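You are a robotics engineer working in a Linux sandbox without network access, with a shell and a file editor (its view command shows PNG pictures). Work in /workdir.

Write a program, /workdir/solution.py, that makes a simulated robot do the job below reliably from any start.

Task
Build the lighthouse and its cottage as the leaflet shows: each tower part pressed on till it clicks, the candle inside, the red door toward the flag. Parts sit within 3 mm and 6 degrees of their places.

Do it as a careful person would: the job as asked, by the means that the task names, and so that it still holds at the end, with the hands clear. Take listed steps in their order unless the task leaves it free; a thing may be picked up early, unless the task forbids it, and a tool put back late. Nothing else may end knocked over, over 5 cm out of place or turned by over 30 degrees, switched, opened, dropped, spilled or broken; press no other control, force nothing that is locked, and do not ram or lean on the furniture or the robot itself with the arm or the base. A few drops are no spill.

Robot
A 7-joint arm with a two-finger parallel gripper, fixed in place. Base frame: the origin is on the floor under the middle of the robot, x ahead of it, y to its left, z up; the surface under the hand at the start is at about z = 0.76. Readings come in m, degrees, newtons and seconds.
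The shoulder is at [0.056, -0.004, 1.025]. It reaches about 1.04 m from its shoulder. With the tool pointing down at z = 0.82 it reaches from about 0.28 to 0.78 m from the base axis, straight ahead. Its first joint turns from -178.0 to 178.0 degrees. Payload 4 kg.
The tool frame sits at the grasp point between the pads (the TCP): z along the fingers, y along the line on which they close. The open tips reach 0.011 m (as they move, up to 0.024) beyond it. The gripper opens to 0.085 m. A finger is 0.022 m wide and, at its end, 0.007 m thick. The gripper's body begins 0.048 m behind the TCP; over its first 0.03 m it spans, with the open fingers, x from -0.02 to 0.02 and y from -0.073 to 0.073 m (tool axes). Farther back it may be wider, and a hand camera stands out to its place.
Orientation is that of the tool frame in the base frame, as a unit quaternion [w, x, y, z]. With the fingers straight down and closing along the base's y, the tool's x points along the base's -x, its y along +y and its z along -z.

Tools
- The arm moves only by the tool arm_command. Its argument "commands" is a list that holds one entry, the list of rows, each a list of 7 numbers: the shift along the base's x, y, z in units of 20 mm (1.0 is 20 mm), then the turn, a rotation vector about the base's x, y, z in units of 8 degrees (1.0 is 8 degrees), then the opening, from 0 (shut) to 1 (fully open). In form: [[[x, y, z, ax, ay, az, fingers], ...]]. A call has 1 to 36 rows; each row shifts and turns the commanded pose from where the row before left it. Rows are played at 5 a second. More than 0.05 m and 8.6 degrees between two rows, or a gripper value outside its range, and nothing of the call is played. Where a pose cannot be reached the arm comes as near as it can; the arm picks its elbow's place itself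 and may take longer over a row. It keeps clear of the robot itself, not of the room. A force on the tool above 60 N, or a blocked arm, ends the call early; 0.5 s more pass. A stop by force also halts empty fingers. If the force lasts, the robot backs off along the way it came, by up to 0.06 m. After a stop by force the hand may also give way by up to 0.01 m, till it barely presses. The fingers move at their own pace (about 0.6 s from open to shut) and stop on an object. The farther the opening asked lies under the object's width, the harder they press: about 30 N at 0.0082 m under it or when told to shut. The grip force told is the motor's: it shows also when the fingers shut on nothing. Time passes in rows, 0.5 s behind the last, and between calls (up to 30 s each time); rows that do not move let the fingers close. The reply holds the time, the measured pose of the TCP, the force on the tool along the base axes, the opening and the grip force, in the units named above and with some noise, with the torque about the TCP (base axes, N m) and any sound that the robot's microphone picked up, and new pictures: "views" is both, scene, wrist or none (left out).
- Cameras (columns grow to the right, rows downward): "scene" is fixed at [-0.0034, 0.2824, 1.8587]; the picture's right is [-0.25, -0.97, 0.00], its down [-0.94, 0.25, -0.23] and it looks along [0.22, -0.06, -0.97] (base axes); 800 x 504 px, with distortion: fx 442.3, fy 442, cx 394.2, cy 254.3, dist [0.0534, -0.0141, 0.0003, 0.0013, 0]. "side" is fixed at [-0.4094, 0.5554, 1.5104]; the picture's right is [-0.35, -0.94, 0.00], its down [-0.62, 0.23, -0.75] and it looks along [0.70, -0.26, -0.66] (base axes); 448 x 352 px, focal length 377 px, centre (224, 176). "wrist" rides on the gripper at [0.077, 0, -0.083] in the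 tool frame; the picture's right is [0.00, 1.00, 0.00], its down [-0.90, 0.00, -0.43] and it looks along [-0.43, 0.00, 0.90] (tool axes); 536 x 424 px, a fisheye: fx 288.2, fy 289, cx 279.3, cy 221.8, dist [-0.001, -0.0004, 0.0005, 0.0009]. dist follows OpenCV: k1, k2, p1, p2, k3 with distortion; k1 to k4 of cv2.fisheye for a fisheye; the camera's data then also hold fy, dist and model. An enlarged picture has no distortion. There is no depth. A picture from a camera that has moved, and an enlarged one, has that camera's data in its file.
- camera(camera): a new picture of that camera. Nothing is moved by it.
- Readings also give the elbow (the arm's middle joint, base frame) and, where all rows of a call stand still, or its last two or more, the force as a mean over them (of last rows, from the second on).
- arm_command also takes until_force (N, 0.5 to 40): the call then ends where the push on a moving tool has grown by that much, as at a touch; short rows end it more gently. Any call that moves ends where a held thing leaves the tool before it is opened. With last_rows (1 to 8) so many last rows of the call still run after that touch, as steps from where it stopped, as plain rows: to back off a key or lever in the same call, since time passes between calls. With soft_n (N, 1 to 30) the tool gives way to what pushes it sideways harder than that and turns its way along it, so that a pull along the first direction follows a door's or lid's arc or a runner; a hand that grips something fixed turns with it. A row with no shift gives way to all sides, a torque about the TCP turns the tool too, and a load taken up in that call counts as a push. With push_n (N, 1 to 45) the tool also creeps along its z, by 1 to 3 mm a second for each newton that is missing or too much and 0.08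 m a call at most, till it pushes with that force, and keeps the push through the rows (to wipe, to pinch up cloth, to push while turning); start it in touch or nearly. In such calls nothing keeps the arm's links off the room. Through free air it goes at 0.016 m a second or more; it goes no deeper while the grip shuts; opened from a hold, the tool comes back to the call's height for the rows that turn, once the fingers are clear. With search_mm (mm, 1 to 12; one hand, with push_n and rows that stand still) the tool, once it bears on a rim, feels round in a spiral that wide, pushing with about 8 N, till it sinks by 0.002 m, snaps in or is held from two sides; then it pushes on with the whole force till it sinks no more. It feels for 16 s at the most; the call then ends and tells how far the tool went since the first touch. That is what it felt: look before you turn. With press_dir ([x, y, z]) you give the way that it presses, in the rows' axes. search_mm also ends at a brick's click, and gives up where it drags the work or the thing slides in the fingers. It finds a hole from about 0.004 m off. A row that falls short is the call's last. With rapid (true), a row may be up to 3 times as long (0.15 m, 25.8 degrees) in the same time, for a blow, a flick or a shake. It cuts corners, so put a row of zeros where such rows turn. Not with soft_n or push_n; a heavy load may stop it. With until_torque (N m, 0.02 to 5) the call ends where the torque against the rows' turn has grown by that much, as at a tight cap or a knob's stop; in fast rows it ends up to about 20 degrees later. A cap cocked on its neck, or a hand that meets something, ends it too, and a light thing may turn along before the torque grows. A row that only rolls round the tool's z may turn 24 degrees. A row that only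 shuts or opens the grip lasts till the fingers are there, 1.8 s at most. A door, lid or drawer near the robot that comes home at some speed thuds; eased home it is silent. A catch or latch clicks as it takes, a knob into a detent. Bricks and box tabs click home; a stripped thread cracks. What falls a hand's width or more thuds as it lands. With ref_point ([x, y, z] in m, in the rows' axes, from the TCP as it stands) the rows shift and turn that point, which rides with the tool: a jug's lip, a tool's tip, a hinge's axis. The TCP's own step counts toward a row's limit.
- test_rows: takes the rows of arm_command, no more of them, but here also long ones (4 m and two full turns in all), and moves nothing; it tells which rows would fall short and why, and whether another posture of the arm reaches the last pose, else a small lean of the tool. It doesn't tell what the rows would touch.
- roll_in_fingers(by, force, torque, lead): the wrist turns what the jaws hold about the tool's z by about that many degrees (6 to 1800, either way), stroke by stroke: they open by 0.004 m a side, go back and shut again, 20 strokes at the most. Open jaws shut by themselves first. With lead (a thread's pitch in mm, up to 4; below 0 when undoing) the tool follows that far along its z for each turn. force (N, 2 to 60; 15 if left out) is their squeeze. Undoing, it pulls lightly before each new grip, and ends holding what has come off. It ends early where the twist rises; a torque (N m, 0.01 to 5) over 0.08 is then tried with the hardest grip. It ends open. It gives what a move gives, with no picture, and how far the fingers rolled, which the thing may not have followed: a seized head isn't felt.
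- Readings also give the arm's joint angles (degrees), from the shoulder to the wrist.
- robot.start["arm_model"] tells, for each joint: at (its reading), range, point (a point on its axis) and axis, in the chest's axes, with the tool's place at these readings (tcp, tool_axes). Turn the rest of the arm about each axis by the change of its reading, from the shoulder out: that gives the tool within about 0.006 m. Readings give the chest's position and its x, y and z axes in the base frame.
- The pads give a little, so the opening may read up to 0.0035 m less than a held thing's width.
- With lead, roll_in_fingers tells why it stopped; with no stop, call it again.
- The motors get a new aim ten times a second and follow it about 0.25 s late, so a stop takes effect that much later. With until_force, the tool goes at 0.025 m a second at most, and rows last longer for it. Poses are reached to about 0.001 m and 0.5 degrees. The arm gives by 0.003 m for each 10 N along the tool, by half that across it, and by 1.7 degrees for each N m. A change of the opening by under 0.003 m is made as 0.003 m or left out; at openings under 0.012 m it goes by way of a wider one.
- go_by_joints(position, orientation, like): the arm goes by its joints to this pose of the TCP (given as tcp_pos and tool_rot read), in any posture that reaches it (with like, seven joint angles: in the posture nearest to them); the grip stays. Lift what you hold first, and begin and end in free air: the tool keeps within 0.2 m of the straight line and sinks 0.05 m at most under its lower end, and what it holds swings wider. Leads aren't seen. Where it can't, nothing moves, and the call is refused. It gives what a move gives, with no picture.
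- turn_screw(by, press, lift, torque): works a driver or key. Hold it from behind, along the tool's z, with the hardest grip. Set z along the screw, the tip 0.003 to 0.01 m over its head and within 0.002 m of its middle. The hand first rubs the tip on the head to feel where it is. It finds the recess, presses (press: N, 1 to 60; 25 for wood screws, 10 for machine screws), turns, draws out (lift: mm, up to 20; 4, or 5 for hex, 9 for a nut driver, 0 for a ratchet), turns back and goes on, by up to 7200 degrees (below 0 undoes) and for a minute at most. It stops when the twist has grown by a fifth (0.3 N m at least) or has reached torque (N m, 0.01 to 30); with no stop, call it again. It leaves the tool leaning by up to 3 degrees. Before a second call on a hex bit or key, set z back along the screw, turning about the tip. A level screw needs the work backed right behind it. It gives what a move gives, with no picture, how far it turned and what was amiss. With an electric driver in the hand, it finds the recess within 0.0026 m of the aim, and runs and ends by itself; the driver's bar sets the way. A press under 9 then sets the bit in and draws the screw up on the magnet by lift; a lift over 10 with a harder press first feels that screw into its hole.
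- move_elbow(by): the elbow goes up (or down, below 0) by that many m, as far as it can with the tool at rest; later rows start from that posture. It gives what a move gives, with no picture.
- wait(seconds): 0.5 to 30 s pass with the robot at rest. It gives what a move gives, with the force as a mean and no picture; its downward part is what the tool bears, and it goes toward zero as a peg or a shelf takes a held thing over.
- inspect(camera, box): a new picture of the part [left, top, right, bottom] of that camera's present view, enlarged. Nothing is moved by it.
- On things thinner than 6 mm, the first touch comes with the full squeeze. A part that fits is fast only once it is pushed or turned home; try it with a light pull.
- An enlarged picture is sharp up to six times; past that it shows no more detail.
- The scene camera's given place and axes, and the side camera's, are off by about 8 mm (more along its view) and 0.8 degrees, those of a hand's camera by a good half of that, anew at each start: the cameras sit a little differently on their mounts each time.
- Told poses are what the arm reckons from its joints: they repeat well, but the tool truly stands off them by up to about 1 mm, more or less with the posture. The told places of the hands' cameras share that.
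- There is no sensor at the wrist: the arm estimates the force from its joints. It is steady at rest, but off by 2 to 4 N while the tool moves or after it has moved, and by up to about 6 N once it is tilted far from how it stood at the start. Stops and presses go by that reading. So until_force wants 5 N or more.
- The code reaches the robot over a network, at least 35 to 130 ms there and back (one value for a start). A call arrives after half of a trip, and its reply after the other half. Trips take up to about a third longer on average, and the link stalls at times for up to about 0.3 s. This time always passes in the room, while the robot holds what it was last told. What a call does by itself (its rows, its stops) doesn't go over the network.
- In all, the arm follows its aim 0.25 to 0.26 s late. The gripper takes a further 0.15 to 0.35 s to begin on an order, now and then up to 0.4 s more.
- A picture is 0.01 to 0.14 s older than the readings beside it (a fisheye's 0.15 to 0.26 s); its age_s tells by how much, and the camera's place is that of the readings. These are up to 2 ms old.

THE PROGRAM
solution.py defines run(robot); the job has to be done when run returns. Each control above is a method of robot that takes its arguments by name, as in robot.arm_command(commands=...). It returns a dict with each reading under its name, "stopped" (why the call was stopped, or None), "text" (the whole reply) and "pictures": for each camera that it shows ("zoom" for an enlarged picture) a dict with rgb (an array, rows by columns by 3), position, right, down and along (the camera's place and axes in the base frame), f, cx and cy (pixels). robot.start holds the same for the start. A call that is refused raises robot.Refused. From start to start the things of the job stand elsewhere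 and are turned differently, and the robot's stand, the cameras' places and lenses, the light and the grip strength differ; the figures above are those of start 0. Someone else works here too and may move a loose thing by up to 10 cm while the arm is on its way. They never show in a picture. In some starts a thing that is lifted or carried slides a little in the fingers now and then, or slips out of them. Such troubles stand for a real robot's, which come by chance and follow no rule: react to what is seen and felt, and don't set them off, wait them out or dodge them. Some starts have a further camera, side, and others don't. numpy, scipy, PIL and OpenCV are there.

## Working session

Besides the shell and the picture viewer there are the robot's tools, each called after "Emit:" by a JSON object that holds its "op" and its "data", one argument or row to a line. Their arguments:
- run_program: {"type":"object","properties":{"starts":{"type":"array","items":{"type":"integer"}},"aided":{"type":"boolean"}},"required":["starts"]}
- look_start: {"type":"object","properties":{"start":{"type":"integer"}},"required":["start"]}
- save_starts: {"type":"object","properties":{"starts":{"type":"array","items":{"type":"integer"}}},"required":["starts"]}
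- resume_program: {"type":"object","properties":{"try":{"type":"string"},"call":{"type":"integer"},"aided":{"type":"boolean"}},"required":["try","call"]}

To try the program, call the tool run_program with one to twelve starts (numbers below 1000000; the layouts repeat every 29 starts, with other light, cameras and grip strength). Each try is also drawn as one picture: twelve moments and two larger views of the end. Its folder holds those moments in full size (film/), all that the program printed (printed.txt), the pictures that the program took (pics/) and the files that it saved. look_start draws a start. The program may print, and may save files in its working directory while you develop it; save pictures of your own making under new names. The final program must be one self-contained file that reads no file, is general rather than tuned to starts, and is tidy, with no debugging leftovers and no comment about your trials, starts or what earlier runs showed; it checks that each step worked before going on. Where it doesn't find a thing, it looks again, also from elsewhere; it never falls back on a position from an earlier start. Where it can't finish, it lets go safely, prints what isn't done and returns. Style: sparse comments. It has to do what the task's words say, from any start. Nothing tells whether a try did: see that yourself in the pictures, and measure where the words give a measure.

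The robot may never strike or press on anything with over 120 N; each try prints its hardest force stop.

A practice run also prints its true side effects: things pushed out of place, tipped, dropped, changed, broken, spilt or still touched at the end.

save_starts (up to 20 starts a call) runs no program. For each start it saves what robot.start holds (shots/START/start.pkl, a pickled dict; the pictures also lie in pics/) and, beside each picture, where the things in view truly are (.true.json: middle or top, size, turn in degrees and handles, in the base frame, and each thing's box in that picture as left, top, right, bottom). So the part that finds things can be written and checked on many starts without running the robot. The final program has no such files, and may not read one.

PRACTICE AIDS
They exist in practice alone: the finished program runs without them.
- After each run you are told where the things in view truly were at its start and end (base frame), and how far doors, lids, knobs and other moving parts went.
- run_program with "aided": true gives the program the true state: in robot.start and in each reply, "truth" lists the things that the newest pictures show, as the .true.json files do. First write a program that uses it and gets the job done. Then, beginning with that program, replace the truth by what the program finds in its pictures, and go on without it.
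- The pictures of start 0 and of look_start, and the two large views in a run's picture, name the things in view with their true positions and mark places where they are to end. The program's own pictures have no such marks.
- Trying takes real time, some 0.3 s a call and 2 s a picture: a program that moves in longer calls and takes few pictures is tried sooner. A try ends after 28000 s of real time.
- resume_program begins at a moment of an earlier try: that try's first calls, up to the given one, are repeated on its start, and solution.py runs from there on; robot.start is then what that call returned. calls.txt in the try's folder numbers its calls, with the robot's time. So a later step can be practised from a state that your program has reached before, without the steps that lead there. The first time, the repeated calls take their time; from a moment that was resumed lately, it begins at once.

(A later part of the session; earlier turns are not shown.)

```bash
cd /workdir; cat src/b_parts.py src/c_vision.py
```

```text
# ---------------------------------------------------------------- the things (mm)

BOARD_TOP, GRASS = 9 * MM, 30 * MM
TOWER_AT, COTTAGE_AT, FLAG_AT = (-49.5, 12.65), (47.9, 6.7), (17.8, -49.5)


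def island_shape():
    shape = Shape().lathe([(34.05, 0), (34.05, 3.6), (24.7, 3.6), (24.7, 9.2), (23.2, 11)], "white", TOWER_AT)
    for side in (-15, 15):
        shape.lathe([(4, 0), (4, 7.3), (2.65, 9.5)], at=(COTTAGE_AT[0] + side, COTTAGE_AT[1]))
    return shape.ring(4.15, 0, FLAG_AT)


def shore_shape():
    rim = circle(24)
    return Shape(6).block([*(rim * [128, 93, 0] - Z * 30), *(rim * [120, 85, 0] - Z * 8), *(rim * [106, 74, 0])],
                          edges=False)


def board_on_cloth():
    shape = Shape(8).block(box([-135, 135], [-120, 120], [-9, 0]))
    points = box(np.arange(-160, 161, 20), np.arange(-145, 146, 20.7), [0])
    out = (np.abs(points[:, :2]) - [135, 120]).max(1)
    return shape.cover(points[out < -10] * MM, "wood").cover(points[out > 10] * MM, "cloth")


def storey_shape(r, colour):
    return Shape().lathe([(r, 0), (r - 2, 32), (r - 6.2, 32), (r - 6.2, 37.5), (r - 7.7, 39)], colour).ring(r - 4, 0)


def cottage_shape():
    shape = Shape().block(box([-28, 28], [-20, 20], [0, 30]), "white")
    for x in (-1, 1):
        shape.lathe([(3.8, 30), (3.8, 35.5), (2.3, 37)], at=(15 * x, 0)).ring(4.2, 0, (15 * x, 0))
        for y in (-20.1, 20.1):
            shape.line(*[(x * u, y, z) for u, z in ((13, 11.4), (21, 11.4), (21, 21.8), (13, 21.8), (13, 11.4))])
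    return shape


def roof_shape():
    shape = Shape().block([*box([-30.2, 30.2], [-22, 22], [0, 8.4]), (-30.2, 0, 25.8), (30.2, 0, 25.8)], "navy")
    return shape.ring(4.2, 0, (-15, 0)).ring(4.2, 0, (15, 0))


def flag_shape():
    shape = Shape(1.2).lathe([(2.6, 0), (3.8, 1.3), (3.8, 16.6)], rings=[0])
    shape.lathe([(6.5, 16.6), (6.5, 46.8), (3.2, 51.2), (3.2, 89.5)], "white", rings=[0, 1])
    shape.lathe([(3.2, 89.5), (4.8, 92), (4.8, 96.2), (1.5, 99)], rings=[0, 3])
    pennant = [(3, 67.2), (34.2, 77.4), (3, 87.5)]
    return shape.block([(x, y, z) for x, z in pennant for y in (-1, 1)], "yellow")


def gallery_shape():
    shape = Shape().lathe([(21, 0), (29, 9.2), (29, 17.4), (17.1, 17.4), (17.1, 24)], "navy", rings=[0, 1, 2, 4])
    return shape.ring(16, 25.2).ring(12.5, 24).ring(17, 0)


def candle_shape():
    shape = Shape(1).lathe([(12.1, 0), (12.1, 19.4)], "cream", rings=[1]).ring(12.15, 0.7)
    return shape.lathe([(2, 19.4), (4.5, 25), (1.1, 33)], "yellow", rings=[1])


def lantern_shape():
    return Shape(clear=True).lathe([(20.9, 0), (20.9, 38.4)]).ring(20.9, 3.1).ring(20.9, 35).ring(17.7, 38.4)


def dome_shape():
    shape = Shape().lathe([(25.7, 0), (25.7, 11), (3.3, 28)], "red", rings=[0, 1]).ring(21.3, 0)
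    return shape.lathe([(3, 28), (4.8, 31.3), (4.8, 34.8), (1, 38.3)], rings=[1, 2])


ISLAND, SHORE = island_shape(), shore_shape()
BOARD = Shape(10).block(box([-137, 137], [-122, 122], [-40, 0]))
BOARD_ON_CLOTH = board_on_cloth()
HOLDER = Shape().block(box([-20, 20], [-20, 20], [0, 22])).ring(4.4, 22)


class Part:
    """One piece of the kit.

    seat: its pose on the island; entry: how far it slides on; period: the turn after which it looks the same.
    bands: (width, bottom, top, directions) where the pads can take it.
    rests: (tip about x, tip about y) in which it can lie, the usual one first. marks: points of its dark patches.
    press_gap: for a part that clicks, the opening at which the finger tips bear on its top.
    """

    def __init__(self, name, shape, colour, at, height, entry, bands, rests, period=0, marks=None, press_gap=None):
        self.name, self.shape, self.colour, self.bands = name, shape, colour, bands
        self.seat, self.entry = Pose(None, np.array([*at, height]) * MM), entry * MM
        self.rests = [turn(Y, about_y) @ turn(X, about_x) for about_x, about_y in rests]
        self.period, self.marks, self.press_gap, self.clicks = period, marks, press_gap, press_gap is not None
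        self.round, self.stands = period <= 90, rests[0] == (0, 0)
        self.steepest = 15 if self.stands else 75
        self.pose, self.last_at = None, None
        self.placed = self.staged = self.clicked = self.handled = False
        self.presses = 0
        self.views, self.not_at, self.failed = [], [], []

    def lose(self):
        self.last_at, self.pose = self.pose.p, None

    def look(self, R):
        """Numbers that are the same for turns that give the same outline."""
        across = np.outer(R[:, 0], R[:, 0]).ravel() if self.stands else R[:, 0]
        return np.r_[R[:, 2], across * (not self.round)]

    def turns(self, thorough):
        """The ways in which it may lie on the table, also leaning on an edge."""
        rests = self.rests if thorough or not self.stands else self.rests[:1]
        yaws = [turn(Z, yaw) for yaw in np.linspace(0, 360, 2 * int(350 * self.shape.radius) + 2, endpoint=False)]
        turns = [yaw @ rest for rest in rests for yaw in yaws]
        if self.stands and (thorough or self.round):
            turns += [turn(axis, 20) @ yaw for axis in circle(8) for yaw in yaws]
        return [turns[i] for i in thinned(np.array([self.look(R) for R in turns]), 0.013)]


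def kit():
    """The parts in the leaflet's order."""
    around, finely = range(0, 360, 15), range(0, 360, 5)
    door = box([-3, 0, 3], [-20.1], [5, 9, 13]) * MM
    parts = [
        Part("cottage", cottage_shape(), "white", COTTAGE_AT, 0, 9.5, [(40, 0, 30, (0, 180)), (56, 0, 30, (90, 270))],
             [(0, 0), (90, 0), (0, 90), (165, 0)], 360, door),
        Part("flag", flag_shape(), "white", FLAG_AT, -16.6, 16.6,
             [(13, 17, 47, finely), (6.4, 52, 66, finely), (7.6, 1, 16, finely), (9.6, 90, 98, finely)],
             [(90, 10), (-90, 10)], 360),
        Part("roof", roof_shape(), "navy", COTTAGE_AT, 30, 7, [(60.4, 0, 20, (90, 270)), (44, 0, 8.4, (0, 180))],
             [(0, 0), (142, 0), (90, 0), (0, 90)], 180)]
    for i, name in enumerate(("large white storey", "large red storey", "small white storey", "small red storey")):
        r, colour = 29 - 2 * i, name.split()[1]
        pane = box([r - 0.9], [-2, 0, 2], [14, 16.5, 19]) * MM
        windows = np.vstack([pane @ turn(Z, yaw) for yaw in range(0, 360, 90)]) if colour == "white" else None
        parts.append(Part(name, storey_shape(r, colour), colour, TOWER_AT, 4 + 32 * i, 7, [(2 * r - 2, 6, 32, around)],
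                          [(0, 0), (93.6, 0), (180, 0)], 90 if colour == "white" else 0, windows, 0))
    return parts + [
        Part("gallery", gallery_shape(), "navy", TOWER_AT, 132, 7, [(58, 9, 18, around)],
             [(0, 0), (180, 0), (90, 0), (45, 0), (150, 0)], press_gap=22),
        Part("candle", candle_shape(), "cream", TOWER_AT, 150, 7, [(24, 0, 19, around)], [(0, 0), (90, 0)]),
        Part("lantern", lantern_shape(), "", TOWER_AT, 150, 7, [(42, 8, 38, around)], [(0, 0), (90, 0)], press_gap=31),
        Part("dome", dome_shape(), "red", TOWER_AT, 181, 7, [(51.4, 0, 11, around)],
             [(0, 0), (133, 0), (90, 0)], press_gap=0)]


# ---------------------------------------------------------------- the hand (mm, tool frame)

OPEN = 0.085
CAMERA = Pose([[0, -0.9026, -0.4305], [1, 0, 0], [0, -0.4305, 0.9026]], (0.077, 0, -0.083))


def tip_reach(gap):
    """How far the finger tips stand beyond the TCP at this opening."""
    return np.sqrt(0.0575 ** 2 - (gap / 2 - 0.0055) ** 2) - 0.033


@functools.lru_cache(maxsize=None)
def hand_shape(gap):
    half, tip = gap / 2, tip_reach(gap * MM) / MM
    shape = Shape(1.3)
    for side in ([1, 1, 1], [1, -1, 1]):
        shape.block(box([-11, 11], [half, half + 7], [tip - 38, tip]) * side, "finger", False)
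        shape.block(box([-7.5, 7.5], [half + 7, half + 13.5], [tip - 45, tip - 6]) * side, "finger", False)
    shape.step = 2.5 * MM
    for side in ([1, 1, 1], [1, -1, 1]):
        knee = box([-13.5, 13.5], [half + 1.5, half + 14], [tip - 39, tip - 48])
        shape.block(np.vstack([knee, box([-19.5, 19.5], [7, 19], [-78])]) * side, "link", False)
        elbow = box([-11, 11], [half + 12, half + 32], [tip - 46, tip - 58])
        shape.block(np.vstack([elbow, box([-11, 11], [35, 59 + gap / 9], [-82 - gap / 9])]) * side, "link", False)
    return shape.block([*box([-16, 16], [-18, 18], [-48]), *box([-31, 31], [-37, 37], [-82])], "link", False)


def hand(gap):
    return hand_shape(round(gap / MM))


def wrist_points():
    shape = Shape(4).lathe([(38, -350), (38, -82)])
    shape.block([*box([54, 84], [-13, 13], [-117, -83]), *box([30, 40], [-6, 6], [-120])])
    return shape.block(box([30, 67], [-42, 42], [-162, -128])).block(box([-51, -30], [-15, 15], [-119, -79])).skin


WRIST = wrist_points()


@functools.lru_cache(maxsize=None)
def hand_cloud(gap):
    """Points on the hand at an opening in mm, and the berth that each should keep."""
    shape = hand_shape(gap)
    berth = np.r_[np.where(shape.colours == "finger", 0, 2 * MM), np.full(len(WRIST), 6 * MM)]
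    return np.vstack([shape.skin, WRIST]), berth


# ---------------------------------------------------------------- seeing

# log(red / green), log(blue / green) and how far a shade may stray from them
HUES = {"grass": (-0.27, -0.72, 0.2), "cloth": (-1.1, 0.67, 0.55), "wood": (0.21, -0.45, 0.2),
        "white": (0.03, -0.08, 0.15), "cream": (0.1, -0.3, 0.18), "red": (1.3, -0.15, 0.65),
        "navy": (-0.1, 0.45, 0.3), "yellow": (0.27, -1.3, 0.55)}
BINS = 8


def percent(shares):
    return np.rint(100 * shares).astype(np.int8)


class View:
    """An undistorted picture with the place of its camera and, for the hand camera, of the tool."""

    def __init__(self, picture):
        self.rgb = picture["rgb"]
        self.size = np.array(self.rgb.shape[1::-1])
        self.f, self.centre = picture["f"], np.array([picture["cx"], picture["cy"]])
        self.told = Pose(np.stack([picture[k] for k in ("right", "down", "along")], 1), picture["position"])
        self.pose, self.tool, self.gap = self.told, None, None
        lab = cv2.GaussianBlur(cv2.cvtColor(self.rgb.astype(np.float32) / 255, cv2.COLOR_RGB2Lab), (0, 0), 0.9)
        self.gx, self.gy = cv2.Sobel(lab, -1, 1, 0, scale=1 / 8), cv2.Sobel(lab, -1, 0, 1, scale=1 / 8)
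        self.noise = float(np.median(np.sqrt((self.gx ** 2 + self.gy ** 2).sum(2))))

    def tints(self):
        """How well each pixel suits each colour, in per cent and in the order of HUES."""
        r, g, b = np.log(cv2.GaussianBlur(self.rgb.astype(np.float32), (0, 0), 1) + 8).transpose(2, 0, 1)
        return np.stack([percent(np.exp(-(((r - g - u) ** 2 + (b - g - v) ** 2) / spread ** 2) ** 2))
                         for u, v, spread in HUES.values()])

    def strokes(self):
        """The strength of edges at each pixel, in per cent, by their direction."""
        xx, xy, yy = ((a * b).sum(2) for a, b in ((self.gx, self.gx), (self.gx, self.gy), (self.gy, self.gy)))
        across = [np.sqrt(np.abs(xx * c * c + 2 * xy * c * s + yy * s * s))
                  for c, s, _ in circle(2 * BINS)[:BINS].tolist()]
        return np.stack([percent(self.strength(across[i], across[i - BINS // 2])) for i in range(BINS)])

    def layers(self, reach):
        """Strokes spread over reach pixels, then the tints; the picture's rim stands for what is unseen."""
        disc = cv2.getStructuringElement(cv2.MORPH_ELLIPSE, (2 * int(0.6 * reach + 0.5) + 1,) * 2)
        spread = [cv2.GaussianBlur(cv2.dilate(s / np.float32(100), disc), (0, 0), 0.5 * reach) for s in self.strokes]
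        common = 0.5 * sum(spread) / BINS
        layers = np.stack([*(percent(s - common) for s in spread), *self.tints])
        layers[:, [0, -1]] = layers[:, :, [0, -1]] = 20
        return layers

    def pixels(self, points):
        """Rows and columns, kept inside the picture."""
        uv = np.clip(self.project(points) + 0.5, 0, self.size - 1).astype(int)
        return uv[..., 1], uv[..., 0]

    def tint(self, colour, points):
        return self.tints[list(HUES).index(colour)][self.pixels(points)] / 100 * self.holds(self.project(points))

    def correct(self, mount):
        self.pose = self.tool @ mount @ self.tool.inv() @ self.told

    def project(self, points):
        q = self.pose.into(points)
        return q[..., :2] / np.maximum(q[..., 2:], 1e-3) * self.f + self.centre

    def holds(self, uv, margin=3):
        return ((uv > margin) & (uv < self.size - 1 - margin)).all(-1)

    def scale(self, point):
        """Pixels to a metre at that point."""
        return self.f / np.linalg.norm(point - self.pose.p)

    def covered(self, points, others=()):
        hidden = ~self.holds(self.project(points))
        bodies = list(others) + ([(hand(self.gap), self.tool)] if self.tool else [])
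        for shape, pose in bodies:
            hidden |= shape.hides(pose.into(points), pose.into(self.pose.p), -0.3 * MM)
        return hidden

    def contrast(self, uv, normals):
        """How steeply the colour changes across and along each line."""
        where = uv.astype(np.float32)
        gx, gy = (cv2.remap(g, where, None, cv2.INTER_LINEAR) for g in (self.gx, self.gy))
        nx, ny = normals[..., :1], normals[..., 1:]
        return np.linalg.norm(gx * nx + gy * ny, axis=-1), np.linalg.norm(gy * nx - gx * ny, axis=-1)

    def strength(self, across, lengthwise):
        net = np.maximum(across - 2 * lengthwise - 1.5 * self.noise, 0)
        return net / (net + 2)

    def edges_near(self, uv, normals, reach):
        steps = np.arange(-reach - 1, reach + 2)
        across, lengthwise = self.contrast(uv[:, None] + steps[:, None] * normals[:, None], normals[:, None])
        before, here, after = across[:, :-2], across[:, 1:-1], across[:, 2:]
        fine = 0.5 * (before - after) / np.minimum(before - 2 * here + after, -1e-6)
        peak = (here > before) & (here >= after)
        return steps[1:-1] + fine.clip(-0.5, 0.5), self.strength(here, lengthwise[:, 1:-1]) * peak


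@functools.lru_cache(maxsize=None)
def some(count, most):
    return np.random.default_rng(0).permutation(count)[:most]


def facing_edges(shape, pose, view, most=None):
    """The edge points on the camera's side of a shape, with their normals in the picture."""
    eye = pose.into(view.pose.p)
    points, tangents = shape.edges(eye)
    if most:
        points, tangents = (a[some(len(a), most)] for a in (points, tangents))
    seen = ~shape.hides(points, eye)
    points, tangents = pose(points[seen]), tangents[seen] @ pose.R.T
    return points, unit(view.project(points + 1e-4 * tangents) - view.project(points))[:, ::-1] * [1, -1]


def facing_skin(shape, pose, view, most):
    """The coloured points on the camera's side of a shape, with their places in HUES."""
    painted = np.flatnonzero(shape.colours != "")
    painted = painted[some(len(painted), most)]
    painted = painted[~shape.hides(shape.skin[painted], pose.into(view.pose.p))]
    return pose(shape.skin[painted]), np.array([list(HUES).index(c) for c in shape.colours[painted]], int)


def in_sight(shape, pose, view, others=()):
    """The share of a shape's near side that the view shows."""
    points = facing_edges(shape, pose, view, 200)[0]
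    return float(np.mean(~view.covered(points, others))) if len(points) else 0.0


def trace(shape, pose, view, others=()):
    """The edge points of a shape that the view should show, with their pixels and normals."""
    points, normals = facing_edges(shape, pose, view)
    seen = ~view.covered(points, others)
    return points[seen], view.project(points[seen]), normals[seen]


class Match:
    """The picture's edges near those of a placed shape, and how they shift as the shape moves."""

    def __init__(self, shape, pose, view, blur, others=()):
        self.view = view
        self.points, uv, normals = trace(shape, pose, view, others)
        self.blur = max(0.8, blur * view.scale(pose.p))
        self.offsets = self.strengths = np.zeros((0, 1))
        if len(uv):
            self.offsets, self.strengths = view.edges_near(uv, normals, int(3 * self.blur) + 1)
        q = view.pose.into(self.points)
        self.pull = np.c_[normals, -(normals * q[:, :2]).sum(1) / q[:, 2]] * view.f / q[:, 2:] @ view.pose.R.T

    def jacobian(self, about):
        return np.c_[np.cross(self.points - about, self.pull), self.pull]

    def pair(self, moved=0.0):
        """For each point the offset of its likely edge, and the trust in it."""
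        near = self.strengths * np.exp(-0.5 * ((self.offsets - np.reshape(moved, (-1, 1))) / self.blur) ** 2)
        total = near.sum(1)
        return (near * self.offsets).sum(1) / (total + 1e-9), total / (total + 0.1)


def solve(matches, jacobians, stiffness, offset):
    """The step that lays the shapes' edges on the pictures' edges, held back by a prior."""
    step = np.zeros(len(offset))
    for _ in range(4):
        H, b = np.diag(stiffness), -stiffness * offset
        for match, J in zip(matches, jacobians):
            aim, trust = match.pair(J @ step)
            weighted = J.T * trust * 0.2 / match.blur ** 2
            H, b = H + weighted @ J, b + weighted @ aim
        step = np.linalg.solve(H, b)
    return step


def stiffness_of(tilt, yaw, shift, rise):
    return 1 / np.array([*np.radians([tilt, tilt, yaw]), shift * MM, shift * MM, rise * MM]) ** 2


FREE = stiffness_of(15, 15, 10, 10)
FLAT = stiffness_of(0.01, 10, 10, 1)


def fit(shape, pose, views, blurs, stiffness=FREE, others=()):
    """Refines a pose from coarse to fine; blurs are in mm."""
    start = pose
    for blur in blurs:
        about = pose(shape.middle)
        matches = [Match(shape, pose, view, blur * MM, others) for view in views]
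        offset = np.r_[rotvec(pose.R @ start.R.T), about - start(shape.middle)]
        step = solve(matches, [m.jacobian(about) for m in matches], stiffness, offset)
        pose = pose.turned(spin(step[:3]), about).shifted(step[3:])
    return pose


def edge_score(shape, pose, views, others=(), blur=0.6):
    trust = np.concatenate([Match(shape, pose, view, blur * MM, others).pair()[1] for view in views])
    return float(trust.sum() / (len(trust) + 5))


def colour_score(shape, pose, views, others=()):
    suits = []
    for view in views:
        points, hues = facing_skin(shape, pose, view, 400)
        suits += list(view.tints[(hues, *view.pixels(points))][~view.covered(points, others)] / 100)
    return float(np.mean(suits)) if suits else 1.0


def standing(shape, R):
    """The pose with that turn whose lowest point is at height 0 and whose axis has its middle over the origin."""
    return Pose(R, -level(R[:, 2] * shape.middle[2]) - Z * (shape.skin @ R[2]).min())


def search(shape, turns, places, views, reach, tile=0.07):
    """Tries a shape standing in every turn at every place.
    Gives (score, pose), best first: one for each turn and tile of the table."""
    if not len(places):
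        return []
    layers = [view.layers(reach * view.scale(places.mean(0))) for view in views]
    stands = [standing(shape, R) for R in turns]
    tiles = np.unique(np.round((places - places.mean(0))[:, :2] / tile), axis=0, return_inverse=True)[1].ravel()
    found = []
    for group in (places[tiles == i] for i in range(tiles.max() + 1)):
        centre = group.mean(0)
        for stand in stands if len(group) > 4 else ():
            pose, scores = stand.shifted(centre), 0
            for view, layer in zip(views, layers):
                points, normals = facing_edges(shape, pose, view, 130)
                bins = np.round(np.arctan2(normals[:, 1], normals[:, 0]) * BINS / np.pi).astype(int) % BINS
                skin, hues = facing_skin(shape, pose, view, 60)
                weights = np.r_[np.full(len(bins), 1 / (len(bins) + 3)), np.full(len(hues), 0.5 / (len(hues) + 1))]
                rows, columns = view.pixels(np.vstack([points, skin]) + (group - centre)[:, None])
                scores = scores + layer[np.r_[bins, BINS + hues], rows, columns] @ weights / 100
            found.append((scores.max() / len(views), stand.shifted(group[scores.argmax()])))
    return sorted(found, key=lambda f: -f[0])


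def grid(centre, half, step):
    steps = np.arange(-int(half / step), int(half / step) + 1) * step
    return centre + np.stack(np.meshgrid(steps, steps, [0.0], indexing="ij"), -1).reshape(-1, 3)
```

```bash
cd /workdir; cat src/e_arm.py src/h_move.py src/i_plan.py
```

```text
# ---------------------------------------------------------------- the arm

SPAN = 0.732
JOINT_STIFFNESS = np.array([1150, 1150, 1150, 1150, 575, 575, 575])  # N m / rad


class Trouble(Exception):
    """A step did not go as planned."""


class Kinematics:
    def __init__(self, start):
        model = start["arm_model"]
        chest = Pose(np.array(start["chest axes"]).T, start["chest position"])
        self.zero, self.limits = np.radians(model["at"]), np.radians(model["range"])
        self.points, self.axes = chest(model["point"]), unit(np.array(model["axis"]) @ chest.R.T)
        self.tool = told_pose(start)

    def forward(self, q):
        R, p = np.eye(3), np.zeros(3)
        points, axes = np.zeros((7, 3)), np.zeros((7, 3))
        for i in range(7):
            points[i], axes[i] = R @ self.points[i] + p, R @ self.axes[i]
            R = R @ spin(self.axes[i] * (q[i] - self.zero[i]))
            p = points[i] - R @ self.points[i]
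        tool = Pose(R, p) @ self.tool
        return tool, np.vstack([np.cross(axes, tool.p - points).T, 0.2 * axes.T])

    def descend(self, pose, q):
        low, high = self.limits.T + np.radians([[5, 5, 5, 8, 5, 4, 8], [-5, -5, -5, -5, -5, -4, -8]])
        for i in range(40):
            tool, J = self.forward(q)
            error = np.r_[pose.p - tool.p, 0.2 * cv2.Rodrigues(pose.R @ tool.R.T)[0][:, 0]]
            if np.linalg.norm(error) < 0.7 * MM:
                return q
            inverse = J.T @ np.linalg.inv(J @ J.T + 2e-4 * np.eye(6))
            upright = -0.3 * q * [0, 0, 1, 0, 0, 0, 0] * (i < 6)
            step = inverse @ error + upright - inverse @ (J @ upright)
            q = np.clip(q + step / max(1, np.abs(step).max() / 0.6), low, high)
        return None

    def wrist(self, tcp, direction):
        """Where the wrist is, seen from the shoulder."""
        return tcp - direction * np.linalg.norm(self.tool.p - self.points[5]) - self.points[1]

    def pulled_in(self, pose):
        wrist = self.wrist(pose.p, pose.R[:, 2])
        over = np.hypot(*wrist[:2]) - np.sqrt(max(SPAN ** 2 - wrist[2] ** 2, 0.01))
        return pose.shifted(-max(over, 0) * unit(level(wrist)))

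    def solve(self, pose):
        """Joint angles (degrees) with the elbow up that reach a pose, or None."""
        wrist = self.wrist(pose.p, pose.R[:, 2])
        if not 0.25 < np.linalg.norm(wrist) < SPAN:
            return None
        found = []
        for roll, bend in ((0, 60), (0, -50), (90, 50), (-90, 50)):
            q = np.radians([heading(wrist), 45, 0, 75, roll, bend, 0])
            for last in (0, 120, -120):
                trial = np.r_[q[:6], np.radians(last)]
                if self.forward(trial)[0].R[:, 0] @ pose.R[:, 0] > self.forward(q)[0].R[:, 0] @ pose.R[:, 0]:
                    q = trial
            q = self.descend(pose, q)
            if q is not None:
                found.append(np.degrees(q))
                if abs(found[-1][4]) < 60:
                    break
        return min(found, key=strain, default=None)


def strain(q):
    """How awkward a posture is: 0 is easy, 1 is near a joint's end."""
    over = [17 - q[1], abs(q[2]) - 30, 35 - q[3], q[3] - 125, abs(q[4]) - 70, abs(q[5]) - 100, abs(q[6]) - 110]
    return float(np.sum((np.maximum(over, 0) / [12, 60, 25, 15, 90, 15, 55]) ** 2))


def told_pose(reply):
    w, x, y, z = reply["tool_rot"]
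    return Pose(Rotation.from_quat([x, y, z, w]).as_matrix(), reply["tcp_pos"])


class Arm:
    """Moves the tool. Poses are those that the hand camera implies; drift is their offset from the told ones."""

    def __init__(self, robot):
        self.robot, self.model, self.lens = robot, Kinematics(robot.start), robot.start["pictures"]["wrist"]
        self.frame = np.array(self.lens["rgb"].shape[1::-1])
        self.mount, self.drift, self.snaps = Pose(), np.zeros(3), 0
        self.note(robot.start)
        self.aim, self.opening = self.told, min(self.gap, OPEN)

    def note(self, reply):
        self.told, self.gap = told_pose(reply), reply["finger_gap"]
        self.force, self.joints = np.array(reply["contact_force"]), np.array(reply["joint angles"])
        self.stopped = reply["stopped"]
        heard = str(reply.get("heard"))
        self.snaps += heard.count("snap") + heard.count("click") - heard.count("pop")

    @property
    def pose(self):
        return self.told.shifted(-self.drift)

    def rows(self, poses, pace, turn_pace):
        rows, last = [], self.aim
        for pose in poses:
            pose = pose.shifted(self.drift)
            shift, twist = pose.p - last.p, np.degrees(rotvec(pose.R @ last.R.T))
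            n = int(max(np.linalg.norm(shift) / pace, np.linalg.norm(twist) / turn_pace)) + 1
            rows += [[*map(float, shift / n / 0.02), *map(float, twist / n / 8), float(self.opening / OPEN)]] * n
            last = pose
        return rows

    def can_follow(self, poses):
        return "every row" in self.robot.test_rows(commands=[self.rows(poses, 1, 170)])["text"]

    def follow(self, poses, pace=0.02, pressing=False, **options):
        """Goes through the poses on straight lines; tells whether nothing stopped it."""
        rows = self.rows(poses, pace, 7.5)
        rows.append([0] * 6 + rows[0][6:])
        for i in range(0, len(rows), 36):
            self.note(self.robot.arm_command(commands=[rows[i:i + 36]], **options))
            if self.stopped:
                self.aim = self.told
                return False
        self.aim = poses[-1].shifted(self.drift)
        distance, degrees = self.aim.apart(self.told)
        if not pressing and (distance > 2.5 * MM or degrees > 1.2) and np.linalg.norm(self.force) < 7:
            self.aim = self.told
        return True

    def settle(self, pose, within=0.35 * MM):
        """Works off what the joints leave of a move, asking a little less each time."""
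        for count in range(7):
            error, twist = pose.p - self.pose.p, rotvec(pose.R @ self.pose.R.T)
            askew = np.linalg.norm(twist) > np.radians(0.5)
            if np.linalg.norm(error * [1, 1, 0.4]) < within + 0.05 * MM * count and not askew:
                break
            if not self.follow([Pose(spin(0.8 * askew * twist) @ self.aim.R, self.aim.p - self.drift + 0.8 * error)]):
                break

    def creep(self, way, length):
        """Goes on in a direction till something is in the way, aiming so little ahead that the push stays light."""
        aim, start, gone = self.aim.shifted(-self.drift), self.pose.p, 0
        while True:
            before, ahead = gone, min(gone + 0.007, length)
            self.follow([aim.shifted(way * ahead)], 0.0012, True)
            gone = (self.pose.p - start) @ way
            if ahead == length or gone < before + 0.003:
                return

    def push(self, pose, force):
        """Pushes straight down at a pose, by aiming as far off as the arm gives under that force."""
        J = self.model.forward(np.radians(self.joints))[1]
        give = -force * J @ (J[2] / JOINT_STIFFNESS)
        give[:3] -= force * 0.15 * MM * (Z + pose.R[:, 2] * pose.R[2, 2])
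        self.follow([Pose(spin(give[3:] / 0.2) @ pose.R, pose.p + give[:3])] * 3, 0.004, True)

    def ease_off(self):
        self.follow([self.pose], 0.008, True)

    def bear_down(self, snaps, most):
        """Pushes harder and harder till so many joints are fast; tells whether the fingers kept their footing."""
        start, gap, aside = self.pose, self.gap, np.zeros(3)
        for force in range(20, most + 1, 5):
            self.push(Pose(start.R, level(start.p - aside) + Z * self.pose.p[2]), force)
            aside += 0.5 * (self.pose.p - start.p)
            steady = self.pose.p[2] > start.p[2] - 0.0045 and abs(self.gap - gap) < 0.004
            if self.snaps >= snaps or not steady:
                break
        self.ease_off()
        return steady

    def feel_for_hole(self):
        """Pushes lightly and pulls to each side in turn, ever farther; tells whether the tool sank."""
        start = self.pose
        for step in range(18):
            self.push(start.shifted(turn(Z, 100 * step) @ X * 0.8 * MM * np.sqrt(step)), 8)
            if self.pose.p[2] < start.p[2] - 0.0017:
                break
        self.ease_off()
        return self.pose.p[2] < start.p[2] - 0.0017

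    def grip(self, opening):
        self.opening = float(np.clip(opening, 0, OPEN))
        self.note(self.robot.arm_command(commands=[[[0] * 6 + [self.opening / OPEN]] * 3]))

    def change_posture(self, pose):
        """Goes to a pose by the joints, in the plain posture, unless the robot refuses."""
        joints = self.model.solve(pose)
        x, y, z, w = Rotation.from_matrix(pose.R).as_quat().tolist()
        with contextlib.suppress(self.robot.Refused):
            if joints is not None:
                self.note(self.robot.go_by_joints(position=pose.p.tolist(), orientation=[w, x, y, z],
                                                  like=joints.tolist()))
                self.aim = self.told

    def picture(self, corners):
        view = View(self.robot.inspect(camera="wrist", box=[int(c) for c in corners])["pictures"]["zoom"])
        view.tool, view.gap = Pose(self.told.R, view.told.p - self.told.R @ CAMERA.p), self.gap
        view.correct(self.mount)
        self.drift = self.told.p - view.tool.p
        return view

    def look(self, point, half):
        """An enlarged picture from the hand camera that spans so far round a point."""
        v = (self.pose @ self.mount @ CAMERA).into(point)
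        centre = unit(v[:2]) * np.radians(angle(v, Z)) * self.lens["f"] + [self.lens["cx"], self.lens["cy"]]
        reach = min(np.arctan(half / np.linalg.norm(v)) * self.lens["f"], 170)
        centre = np.clip(centre, 60, self.frame - 60)
        return self.picture(np.r_[np.maximum(centre - reach, 0), np.minimum(centre + reach, self.frame)])

    def look_wide(self):
        return self.picture(np.tile(self.frame, 2) * [0.04, 0, 0.96, 0.71])


# ---------------------------------------------------------------- getting about

DOWN = np.diag([1.0, -1, -1])
HOVER = 0.025


def hand_turn(direction, roll, at):
    """The tool's axes for fingers along direction; at roll 0 the camera is on the side away from the robot."""
    return swing(-Z, direction) @ turn(Z, heading(at) + roll) @ DOWN


def roll_of(pose):
    return wrap(heading(swing(pose.R[:, 2], -Z) @ pose.R[:, 0]) - heading(pose.p))


class Mover(Arm):
    """Takes the hand, and what it holds, round the known things."""

    def __init__(self, robot, world):
        super().__init__(robot)
        self.world, self.load = world, np.zeros((0, 3))

    def route(self, goal, floor, whole_turn):
        start = self.pose
        roll, rolled = roll_of(start), roll_of(goal) + whole_turn - roll_of(start)
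        first, last = start.R[:, 2], goal.R[:, 2]
        n = min(int(max(start.apart(goal)[0] / 0.035, abs(rolled) / 14, angle(first, last) / 7)) + 1, 33)
        poses = []
        for share in np.linspace(0, 1, n + 1):
            p = start.p + (goal.p - start.p) * share
            p[2] = max(p[2], floor)
            poses.append(self.model.pulled_in(Pose(hand_turn(unit(first + (last - first) * share),
                                                             roll + rolled * share, p), p)))
        return poses

    def berth(self, poses):
        points = hand_cloud(round(max(self.gap, self.opening) / MM))[0]
        points = np.vstack([points[thinned(points, 0.012)], self.load])
        points = np.vstack([pose(points) for pose in poses])
        return self.world.room(points, self.world.bodies()).min()

    def untwist(self):
        """Rises clear of everything and takes up the arm's plain posture."""
        shoulder = level(self.model.points[1])
        at = shoulder + 0.46 * unit(level(self.pose.p) - shoulder) + Z * (self.world.table + 0.4)
        self.follow([self.model.pulled_in(Pose(self.pose.R, level(self.pose.p) + Z * at[2]))], 0.03)
        if self.pose.p[2] > at[2] - 0.11:
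            self.change_posture(Pose(hand_turn(-Z, 0, at), at))

    def find_way(self, goal):
        """The lowest clear way to a pose that the arm can follow, or None."""
        low = min(self.pose.p[2], goal.p[2])
        for whole_turn in (0, -360 * np.sign(roll_of(goal) - roll_of(self.pose))):
            for floor in low + np.arange(0, 0.36, 0.02):
                poses = self.route(goal, floor, whole_turn)
                if self.berth(poses) >= 0.025:
                    break
            if self.can_follow(poses + [goal]):
                return poses + [goal]
        return None

    def travel(self, goal):
        if (self.joints[1] < 0 or abs(self.joints[2]) > 45 or abs(self.joints[4]) > 115) and not len(self.load):
            self.untwist()
        poses = self.find_way(goal)
        if not poses:
            self.untwist()
            poses = self.find_way(goal)
        if not poses:
            raise Trouble("the arm finds no way")
        if not self.follow(poses, 0.036):
            raise Trouble("the arm was stopped on its way")

    def vantage(self, point, distance, side, roll):
        """A pose from which the camera sees a point from about that side, or None."""
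        for pull, farther, extra in itertools.product((0, 0.15, -0.2, 0.3, -0.4, 0.45, 0.6, 0.8), (1, 1.25),
                                                      (0, 35, -35)):
            back = unit(unit(side) - pull * unit(level(point)))
            R = hand_turn(-back, roll + extra, point) @ turn(Y, 12)
            pose = Pose(R, point + back * distance * farther - R @ CAMERA.p)
            joints = self.model.solve(pose)
            if joints is not None and strain(joints) < 0.5 and self.berth([pose]) > 0.025:
                return pose
        return None


# ---------------------------------------------------------------- choosing grasps

def lack(room, wanted):
    return np.clip(1 - room / wanted, 0, 2) ** 2


@functools.lru_cache(maxsize=None)
def pad_places(width, bottom, top, pitch):
    """Where the TCP may be, in the plane of a band's axis, for the pads to cover it; with a cost, best first."""
    R, tip = DOWN @ turn(Y, pitch), tip_reach(width * MM) / MM
    axis = np.outer(np.linspace(bottom, top, 24), Z)
    step = np.clip((top - bottom) / 8, 1.5, 4)
    across = np.arange(-int(18 / step), int(18 / step) + 1) * step
    places = axis.mean(0) - box(across, [0], tip - np.arange(-10, min(width, 26), 0.9)) @ R.T
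    x, _, z = ((axis - places[:, None]) @ R).transpose(2, 0, 1)
    held = np.clip(np.min([11 - np.abs(x), tip - z, z - tip + 36], 0) / 4, 0, 1)
    length = held.mean(1) * (top - bottom)
    off_middle, depth = ((held * a).sum(1) / (held.sum(1) + 1e-9) for a in (x, tip - z))
    cost = 6 / np.clip(length, 0.1, 20) + (off_middle / 9) ** 2 + (depth / 40) ** 2
    order = [i for i in np.argsort(cost) if length[i] > 3.5]
    return places[order] * MM, cost[order]


def pads_clear(part, R, places, width):
    """For each TCP place, whether the pads would shut on nothing wider than the band."""
    skin, tip = part.shape.skin @ R, tip_reach(width * MM)
    x, _, z = (skin[np.abs(skin[:, 1]) > (width / 2 + 1.2) * MM] - (places @ R)[:, None]).transpose(2, 0, 1)
    return ~((np.abs(x) < 0.0125) & (z < tip + 0.002) & (z > tip - 0.04)).any(1)


def graze(width):
    """How far the finger tips may be aimed into the ground: a thin thing is taken with them brushing it."""
    return Z * 1.8 * MM * (width < 20)


class Grips:
    """All the ways to set the hand round a part, in the part's frame, up to an angle with its axis.

    At an angle of 0 only those are kept from which the camera sees the part's front.
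    """

    def __init__(self, part, steepest):
        self.kinds = [(band, pitch, direction) for band in part.bands for direction in band[3]
                      for pitch in range(-165, 181, 15)
                      if abs(pitch) <= steepest and (steepest or abs(wrap(direction)) <= 40)]
        self.turns = np.array([turn(Z, direction) @ DOWN @ turn(Y, pitch) for _, pitch, direction in self.kinds])
        heights = np.array([(band[1] + band[2]) / 2 * MM for band, _, _ in self.kinds])
        self.places = np.outer(heights, Z) - 0.018 * self.turns[:, :, 2]
        self.costs = np.abs(heights - part.shape.middle[2]) / 0.1 + [
            0.2 * part.bands.index(band) + (band[0] < 10) + part.stands * 0.6 * min(abs(pitch) / 15, 1.5)
            for band, pitch, _ in self.kinds]


grips_of = functools.lru_cache(maxsize=None)(Grips)


class Stance:
    """The hand round a part: its pose, the opening it comes and goes with and how far back it is clear."""

    def __init__(self, tool, opening, back, cost):
        self.tool, self.opening, self.back, self.cost = tool, opening, back, cost


class Move:
    """A way to take a part and set it down at target; grasp is the tool's pose in the part's frame."""

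    def __init__(self, grasp, width, take, leave, target, cost):
        self.grasp, self.width, self.take, self.leave, self.target, self.cost = grasp, width, take, leave, target, cost


class Planner:
    def __init__(self, world, model):
        self.world, self.model = world, model

    def unease(self, grips, pose, chosen=slice(None)):
        """A cheap measure of how awkward each grip is for the arm."""
        at = pose(grips.places[chosen])
        x, y, z = np.moveaxis(pose.R @ grips.turns[chosen], -1, 0)
        out = unit(at * [1, 1, 0])
        side = x + x[:, 2:] / (1.001 - z[:, 2:]) * (z - Z)
        roll = np.degrees(np.arccos(np.clip((unit(side) * out).sum(1), -1, 1)))
        tilt = np.degrees(np.arccos(np.clip(-z[:, 2], -1, 1)))
        stretch = np.linalg.norm(self.model.wrist(at, z), axis=1) - SPAN
        return ((tilt / 50) ** 2 + 99 * (tilt > 68) + (y[:, 2] / 0.4) ** 2 + np.minimum((z * out).sum(1), 0) ** 2
                + roll / 600 + (np.maximum(roll - 80, 0) / 60) ** 2
                + 0.5 * np.maximum(1 + stretch / 0.03, 0) ** 2 + 99 * (stretch > 0.005))

    def tip_costs(self, part, pose, R, places, width):
        """For each TCP place, how tight it is for the finger tips."""
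        across = np.outer([-1, 1], np.array([0.5, 5, 10]) + width / 2).ravel()
        tips = box([-11, 0, 11], across, [0]) * MM + Z * tip_reach(width * MM)
        points = pose(places[:, None] + tips @ R.T).reshape(-1, 3)
        room = self.world.room(points + graze(width), self.world.bodies(part), 0.004).reshape(len(places), -1).min(1)
        clear = self.world.clear_of_clutter(points).reshape(len(places), -1).min(1)
        return 0.6 * lack(room, 3 * MM) + 99 * (room < 0) + 4 * lack(clear, 0.012)

    def stance(self, part, pose, grasp, width, rise=0.0):
        """How the hand fits round a part at a pose, or None."""
        world, tool = self.world, pose @ grasp
        skin = grasp.into(part.shape.skin)
        back = max(tip_reach(width * MM) - skin[np.abs(skin[:, 0]) < 0.02, 2].min() + 0.012, 0.035)
        beneath = [BOARD, SHORE] + [other.shape for other in world.parts if rise and other.placed and other.stands]
        low_bodies = [body for body in world.bodies(part) if body[0] in beneath]
        tall_bodies = [body for body in world.bodies(part) if body[0] not in beneath]
        best = None
        for play, price in ((18, 0), (11, 0.15), (6, 0.6)):
            gap = int(min(width + play, OPEN / MM))
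            (opened, berth), (shut, shut_berth) = hand_cloud(gap), hand_cloud(int(width))
            sweep = np.vstack([opened - Z * back * share for share in (0, 0.33, 0.67, 1)])
            if world.room(grasp(sweep), [(part.shape, Pose())], 0.002, False).min() < 1.5 * MM:
                continue
            points, berth = tool(np.vstack([sweep, shut])), np.r_[np.tile(berth, 4), shut_berth]
            low = (world.room(points + graze(width), low_bodies, 0.014) - berth).min()
            beside = (world.room(points, tall_bodies, 0.014, False) - berth).min()
            if low < -0.3 * MM or beside < 1.5 * MM:
                continue
            crowding = (0.3 * lack(low, 2 * MM) + 2 * lack(beside, 7 * MM)
                        + 4 * lack(world.clear_of_clutter(points).min(), 0.012))
            if best is None or price + crowding < best.cost:
                best = Stance(tool, gap * MM, back, price + crowding)
            if crowding < 0.15:
                break
        for shift in (0 * Z, -back * tool.R[:, 2], Z * (rise + 0.02)) if best else ():
            joints = self.model.solve(tool.shifted(shift))
            if joints is None:
                return None
            best.cost += strain(joints) / 3
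        return best

    def move(self, part, targets, steepest, limit, rise=0.0):
        """The best Move from the part's pose to one of (pose, cost), or None."""
        grips, pose = grips_of(part, steepest), part.pose
        here = grips.costs + self.unease(grips, pose)
        for tool in part.failed:
            here += 1.2 * (((pose.R @ grips.turns) * tool.R).sum((1, 2)) > 2.9)
        chosen = np.flatnonzero(here < limit)
        if not targets or not len(chosen):
            return None
        totals = here[chosen, None] + np.array([cost + self.unease(grips, at, chosen) for at, cost in targets]).T
        best = None
        for n in np.argsort(totals.min(1)):
            (band, pitch, direction), R, total = grips.kinds[chosen[n]], grips.turns[chosen[n]], totals[n]
            places, costs = pad_places(*band[:3], pitch)
            if total.min() + costs[0] > limit:
                continue
            places = places @ turn(Z, direction).T
            tight, takes = self.tip_costs(part, pose, R, places, band[0]), {}
            usable = tight < 99
            usable[usable] = pads_clear(part, R, places[usable], band[0])
            places, costs, tight = places[usable], costs[usable], tight[usable]
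            for k in np.argsort(total)[:6] if len(places) else ():
                if total[k] + costs[0] + 0.05 > limit:
                    break
                target = targets[k][0]
                tighter = np.maximum(tight, self.tip_costs(part, target, R, places, band[0]))
                i = np.argmin(costs + tighter)
                grasp, cost = Pose(R, places[i]), total[k] + costs[i] + 99 * (tighter[i] >= 99)
                if cost + 0.05 > limit:
                    continue
                if i not in takes:
                    takes[i] = self.stance(part, pose, grasp, band[0])
                if not takes[i] or cost + takes[i].cost + 0.05 > limit:
                    break
                leave = self.stance(part, target, grasp, band[0], rise)
                if leave and cost + takes[i].cost + leave.cost < limit:
                    limit = cost + takes[i].cost + leave.cost
                    best = Move(grasp, band[0] * MM, takes[i], leave, target, limit)
        return best

    def seats(self, part):
        """The flag may go in at any turn, to be set right afterwards."""
        return [(self.world.island @ part.seat @ Pose(turn(Z, yaw)), 0 if part.stands or not yaw else 0.6)
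                for yaw in range(0, 360, part.stands and part.period or 15)]

    def to_seat(self, part, limit):
        return self.move(part, self.seats(part), part.steepest, limit, part.entry + HOVER)

    def pressing(self, part):
        """How the finger tips can bear on the top of a seated part, or None."""
        world, gap = self.world, part.press_gap
        skin, stances = part.shape.skin, []
        top, flat = part.pose(Z * skin[:, 2].max()), skin[skin[:, 2] > skin[:, 2].max() - MM, 0].max() > 0.005
        others = [(other.shape, other.pose) for other in world.parts if other.pose and not world.in_tower(other)]
        for tilt, roll in itertools.product((0, 8, 16, 24, 32), range(-90, 91, 30)):
            R = hand_turn(-Z, roll, top) @ turn(Y, tilt)
            tool = Pose(R, top - R @ [-0.011 * bool(tilt and flat), 0, tip_reach(gap * MM)])
            joints, room = self.model.solve(tool.shifted(Z * 0.03)), world.room(tool(hand_cloud(gap)[0]), others).min()
            if joints is not None and room > 0.003:
                cost = tilt / 16 + abs(roll) / 300 + strain(joints) + 2 * lack(room, 0.015)
                stances.append(Stance(tool, gap * MM, 0.03, cost))
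        return min(stances, key=lambda stance: stance.cost, default=None)

    def flanking(self, part):
        """How the hand can take a part of the tower from the side, or None."""
        width, bottom, top, directions = part.bands[0]
        turns = [turn(Z, direction) @ DOWN @ turn(Y, pitch) for direction in directions for pitch in (62, 72)]
        grasps = [Pose(R, Z * (bottom + top) / 2 * MM - R[:, 2] * (tip_reach(width * MM) - 0.012)) for R in turns]
        stances = filter(None, [self.stance(part, part.pose, grasp, width, 0.01) for grasp in grasps])
        return min(stances, key=lambda stance: stance.cost + abs(roll_of(stance.tool)) / 150, default=None)

    def free_spots(self, part):
        """Up to three roomy places on the boards."""
        world = self.world
        places = np.reshape([board(grid(0 * Z, 0.091, 0.015)) for board in world.boards], (-1, 3))
        room = world.room(places + Z * 0.015, [b for b in world.bodies(part) if b[0] is not BOARD], 0.08, False)
        cost = -room + 0.3 * np.maximum(np.abs(np.linalg.norm(places[:, :2], axis=1) - 0.6) - 0.08, 0)
        cost += 0.04 * np.linalg.norm(places - part.pose.p, axis=1)
        spots = []
        for place in places[np.argsort(cost)]:
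            if len(spots) < 3 and all(np.linalg.norm(place - spot) > 0.06 for spot in spots):
                spots.append(place)
        return spots

    def resting(self, part, rests, onward, steepest):
        """Poses clear of other things on a board, each with the cost of going on from it to one of onward."""
        others = [body for body in self.world.bodies(part) if body[0] is not BOARD]
        shape, grips, targets = part.shape, grips_of(part, steepest), []
        then = grips.costs + np.min([cost + self.unease(grips, at) for at, cost in onward], 0)
        for (rank, spot), rest, yaw in itertools.product(enumerate(self.free_spots(part)), rests, range(0, 360, 30)):
            pose = standing(shape, turn(Z, yaw) @ rest).shifted(spot)
            if self.world.room(pose(shape.skin[some(len(shape.skin), 150)]), others, 0.02, False).min() > 0.012:
                targets.append((pose, 0.2 * rank + (then + self.unease(grips, pose)).min()))
        return [(pose, 2 * (cost - min(cost for _, cost in targets))) for pose, cost in targets]

    def to_board(self, part, limit):
        """The best Move to a place and turn on a board from which the part is easier to take, or None."""
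        ready = self.resting(part, part.rests[:1] if part.stands else part.rests, self.seats(part), part.steepest)
        move = self.move(part, ready, 180, limit)
        if move or not ready or not part.stands or angle(part.pose.R[:, 2], Z) < 60:
            return move
        rolls = [turn(X, 90) @ turn(Z, yaw) for yaw in range(0, 360, 30 if part.round else 90)]
        return self.move(part, self.resting(part, rolls, ready, 180), 180, limit)
```

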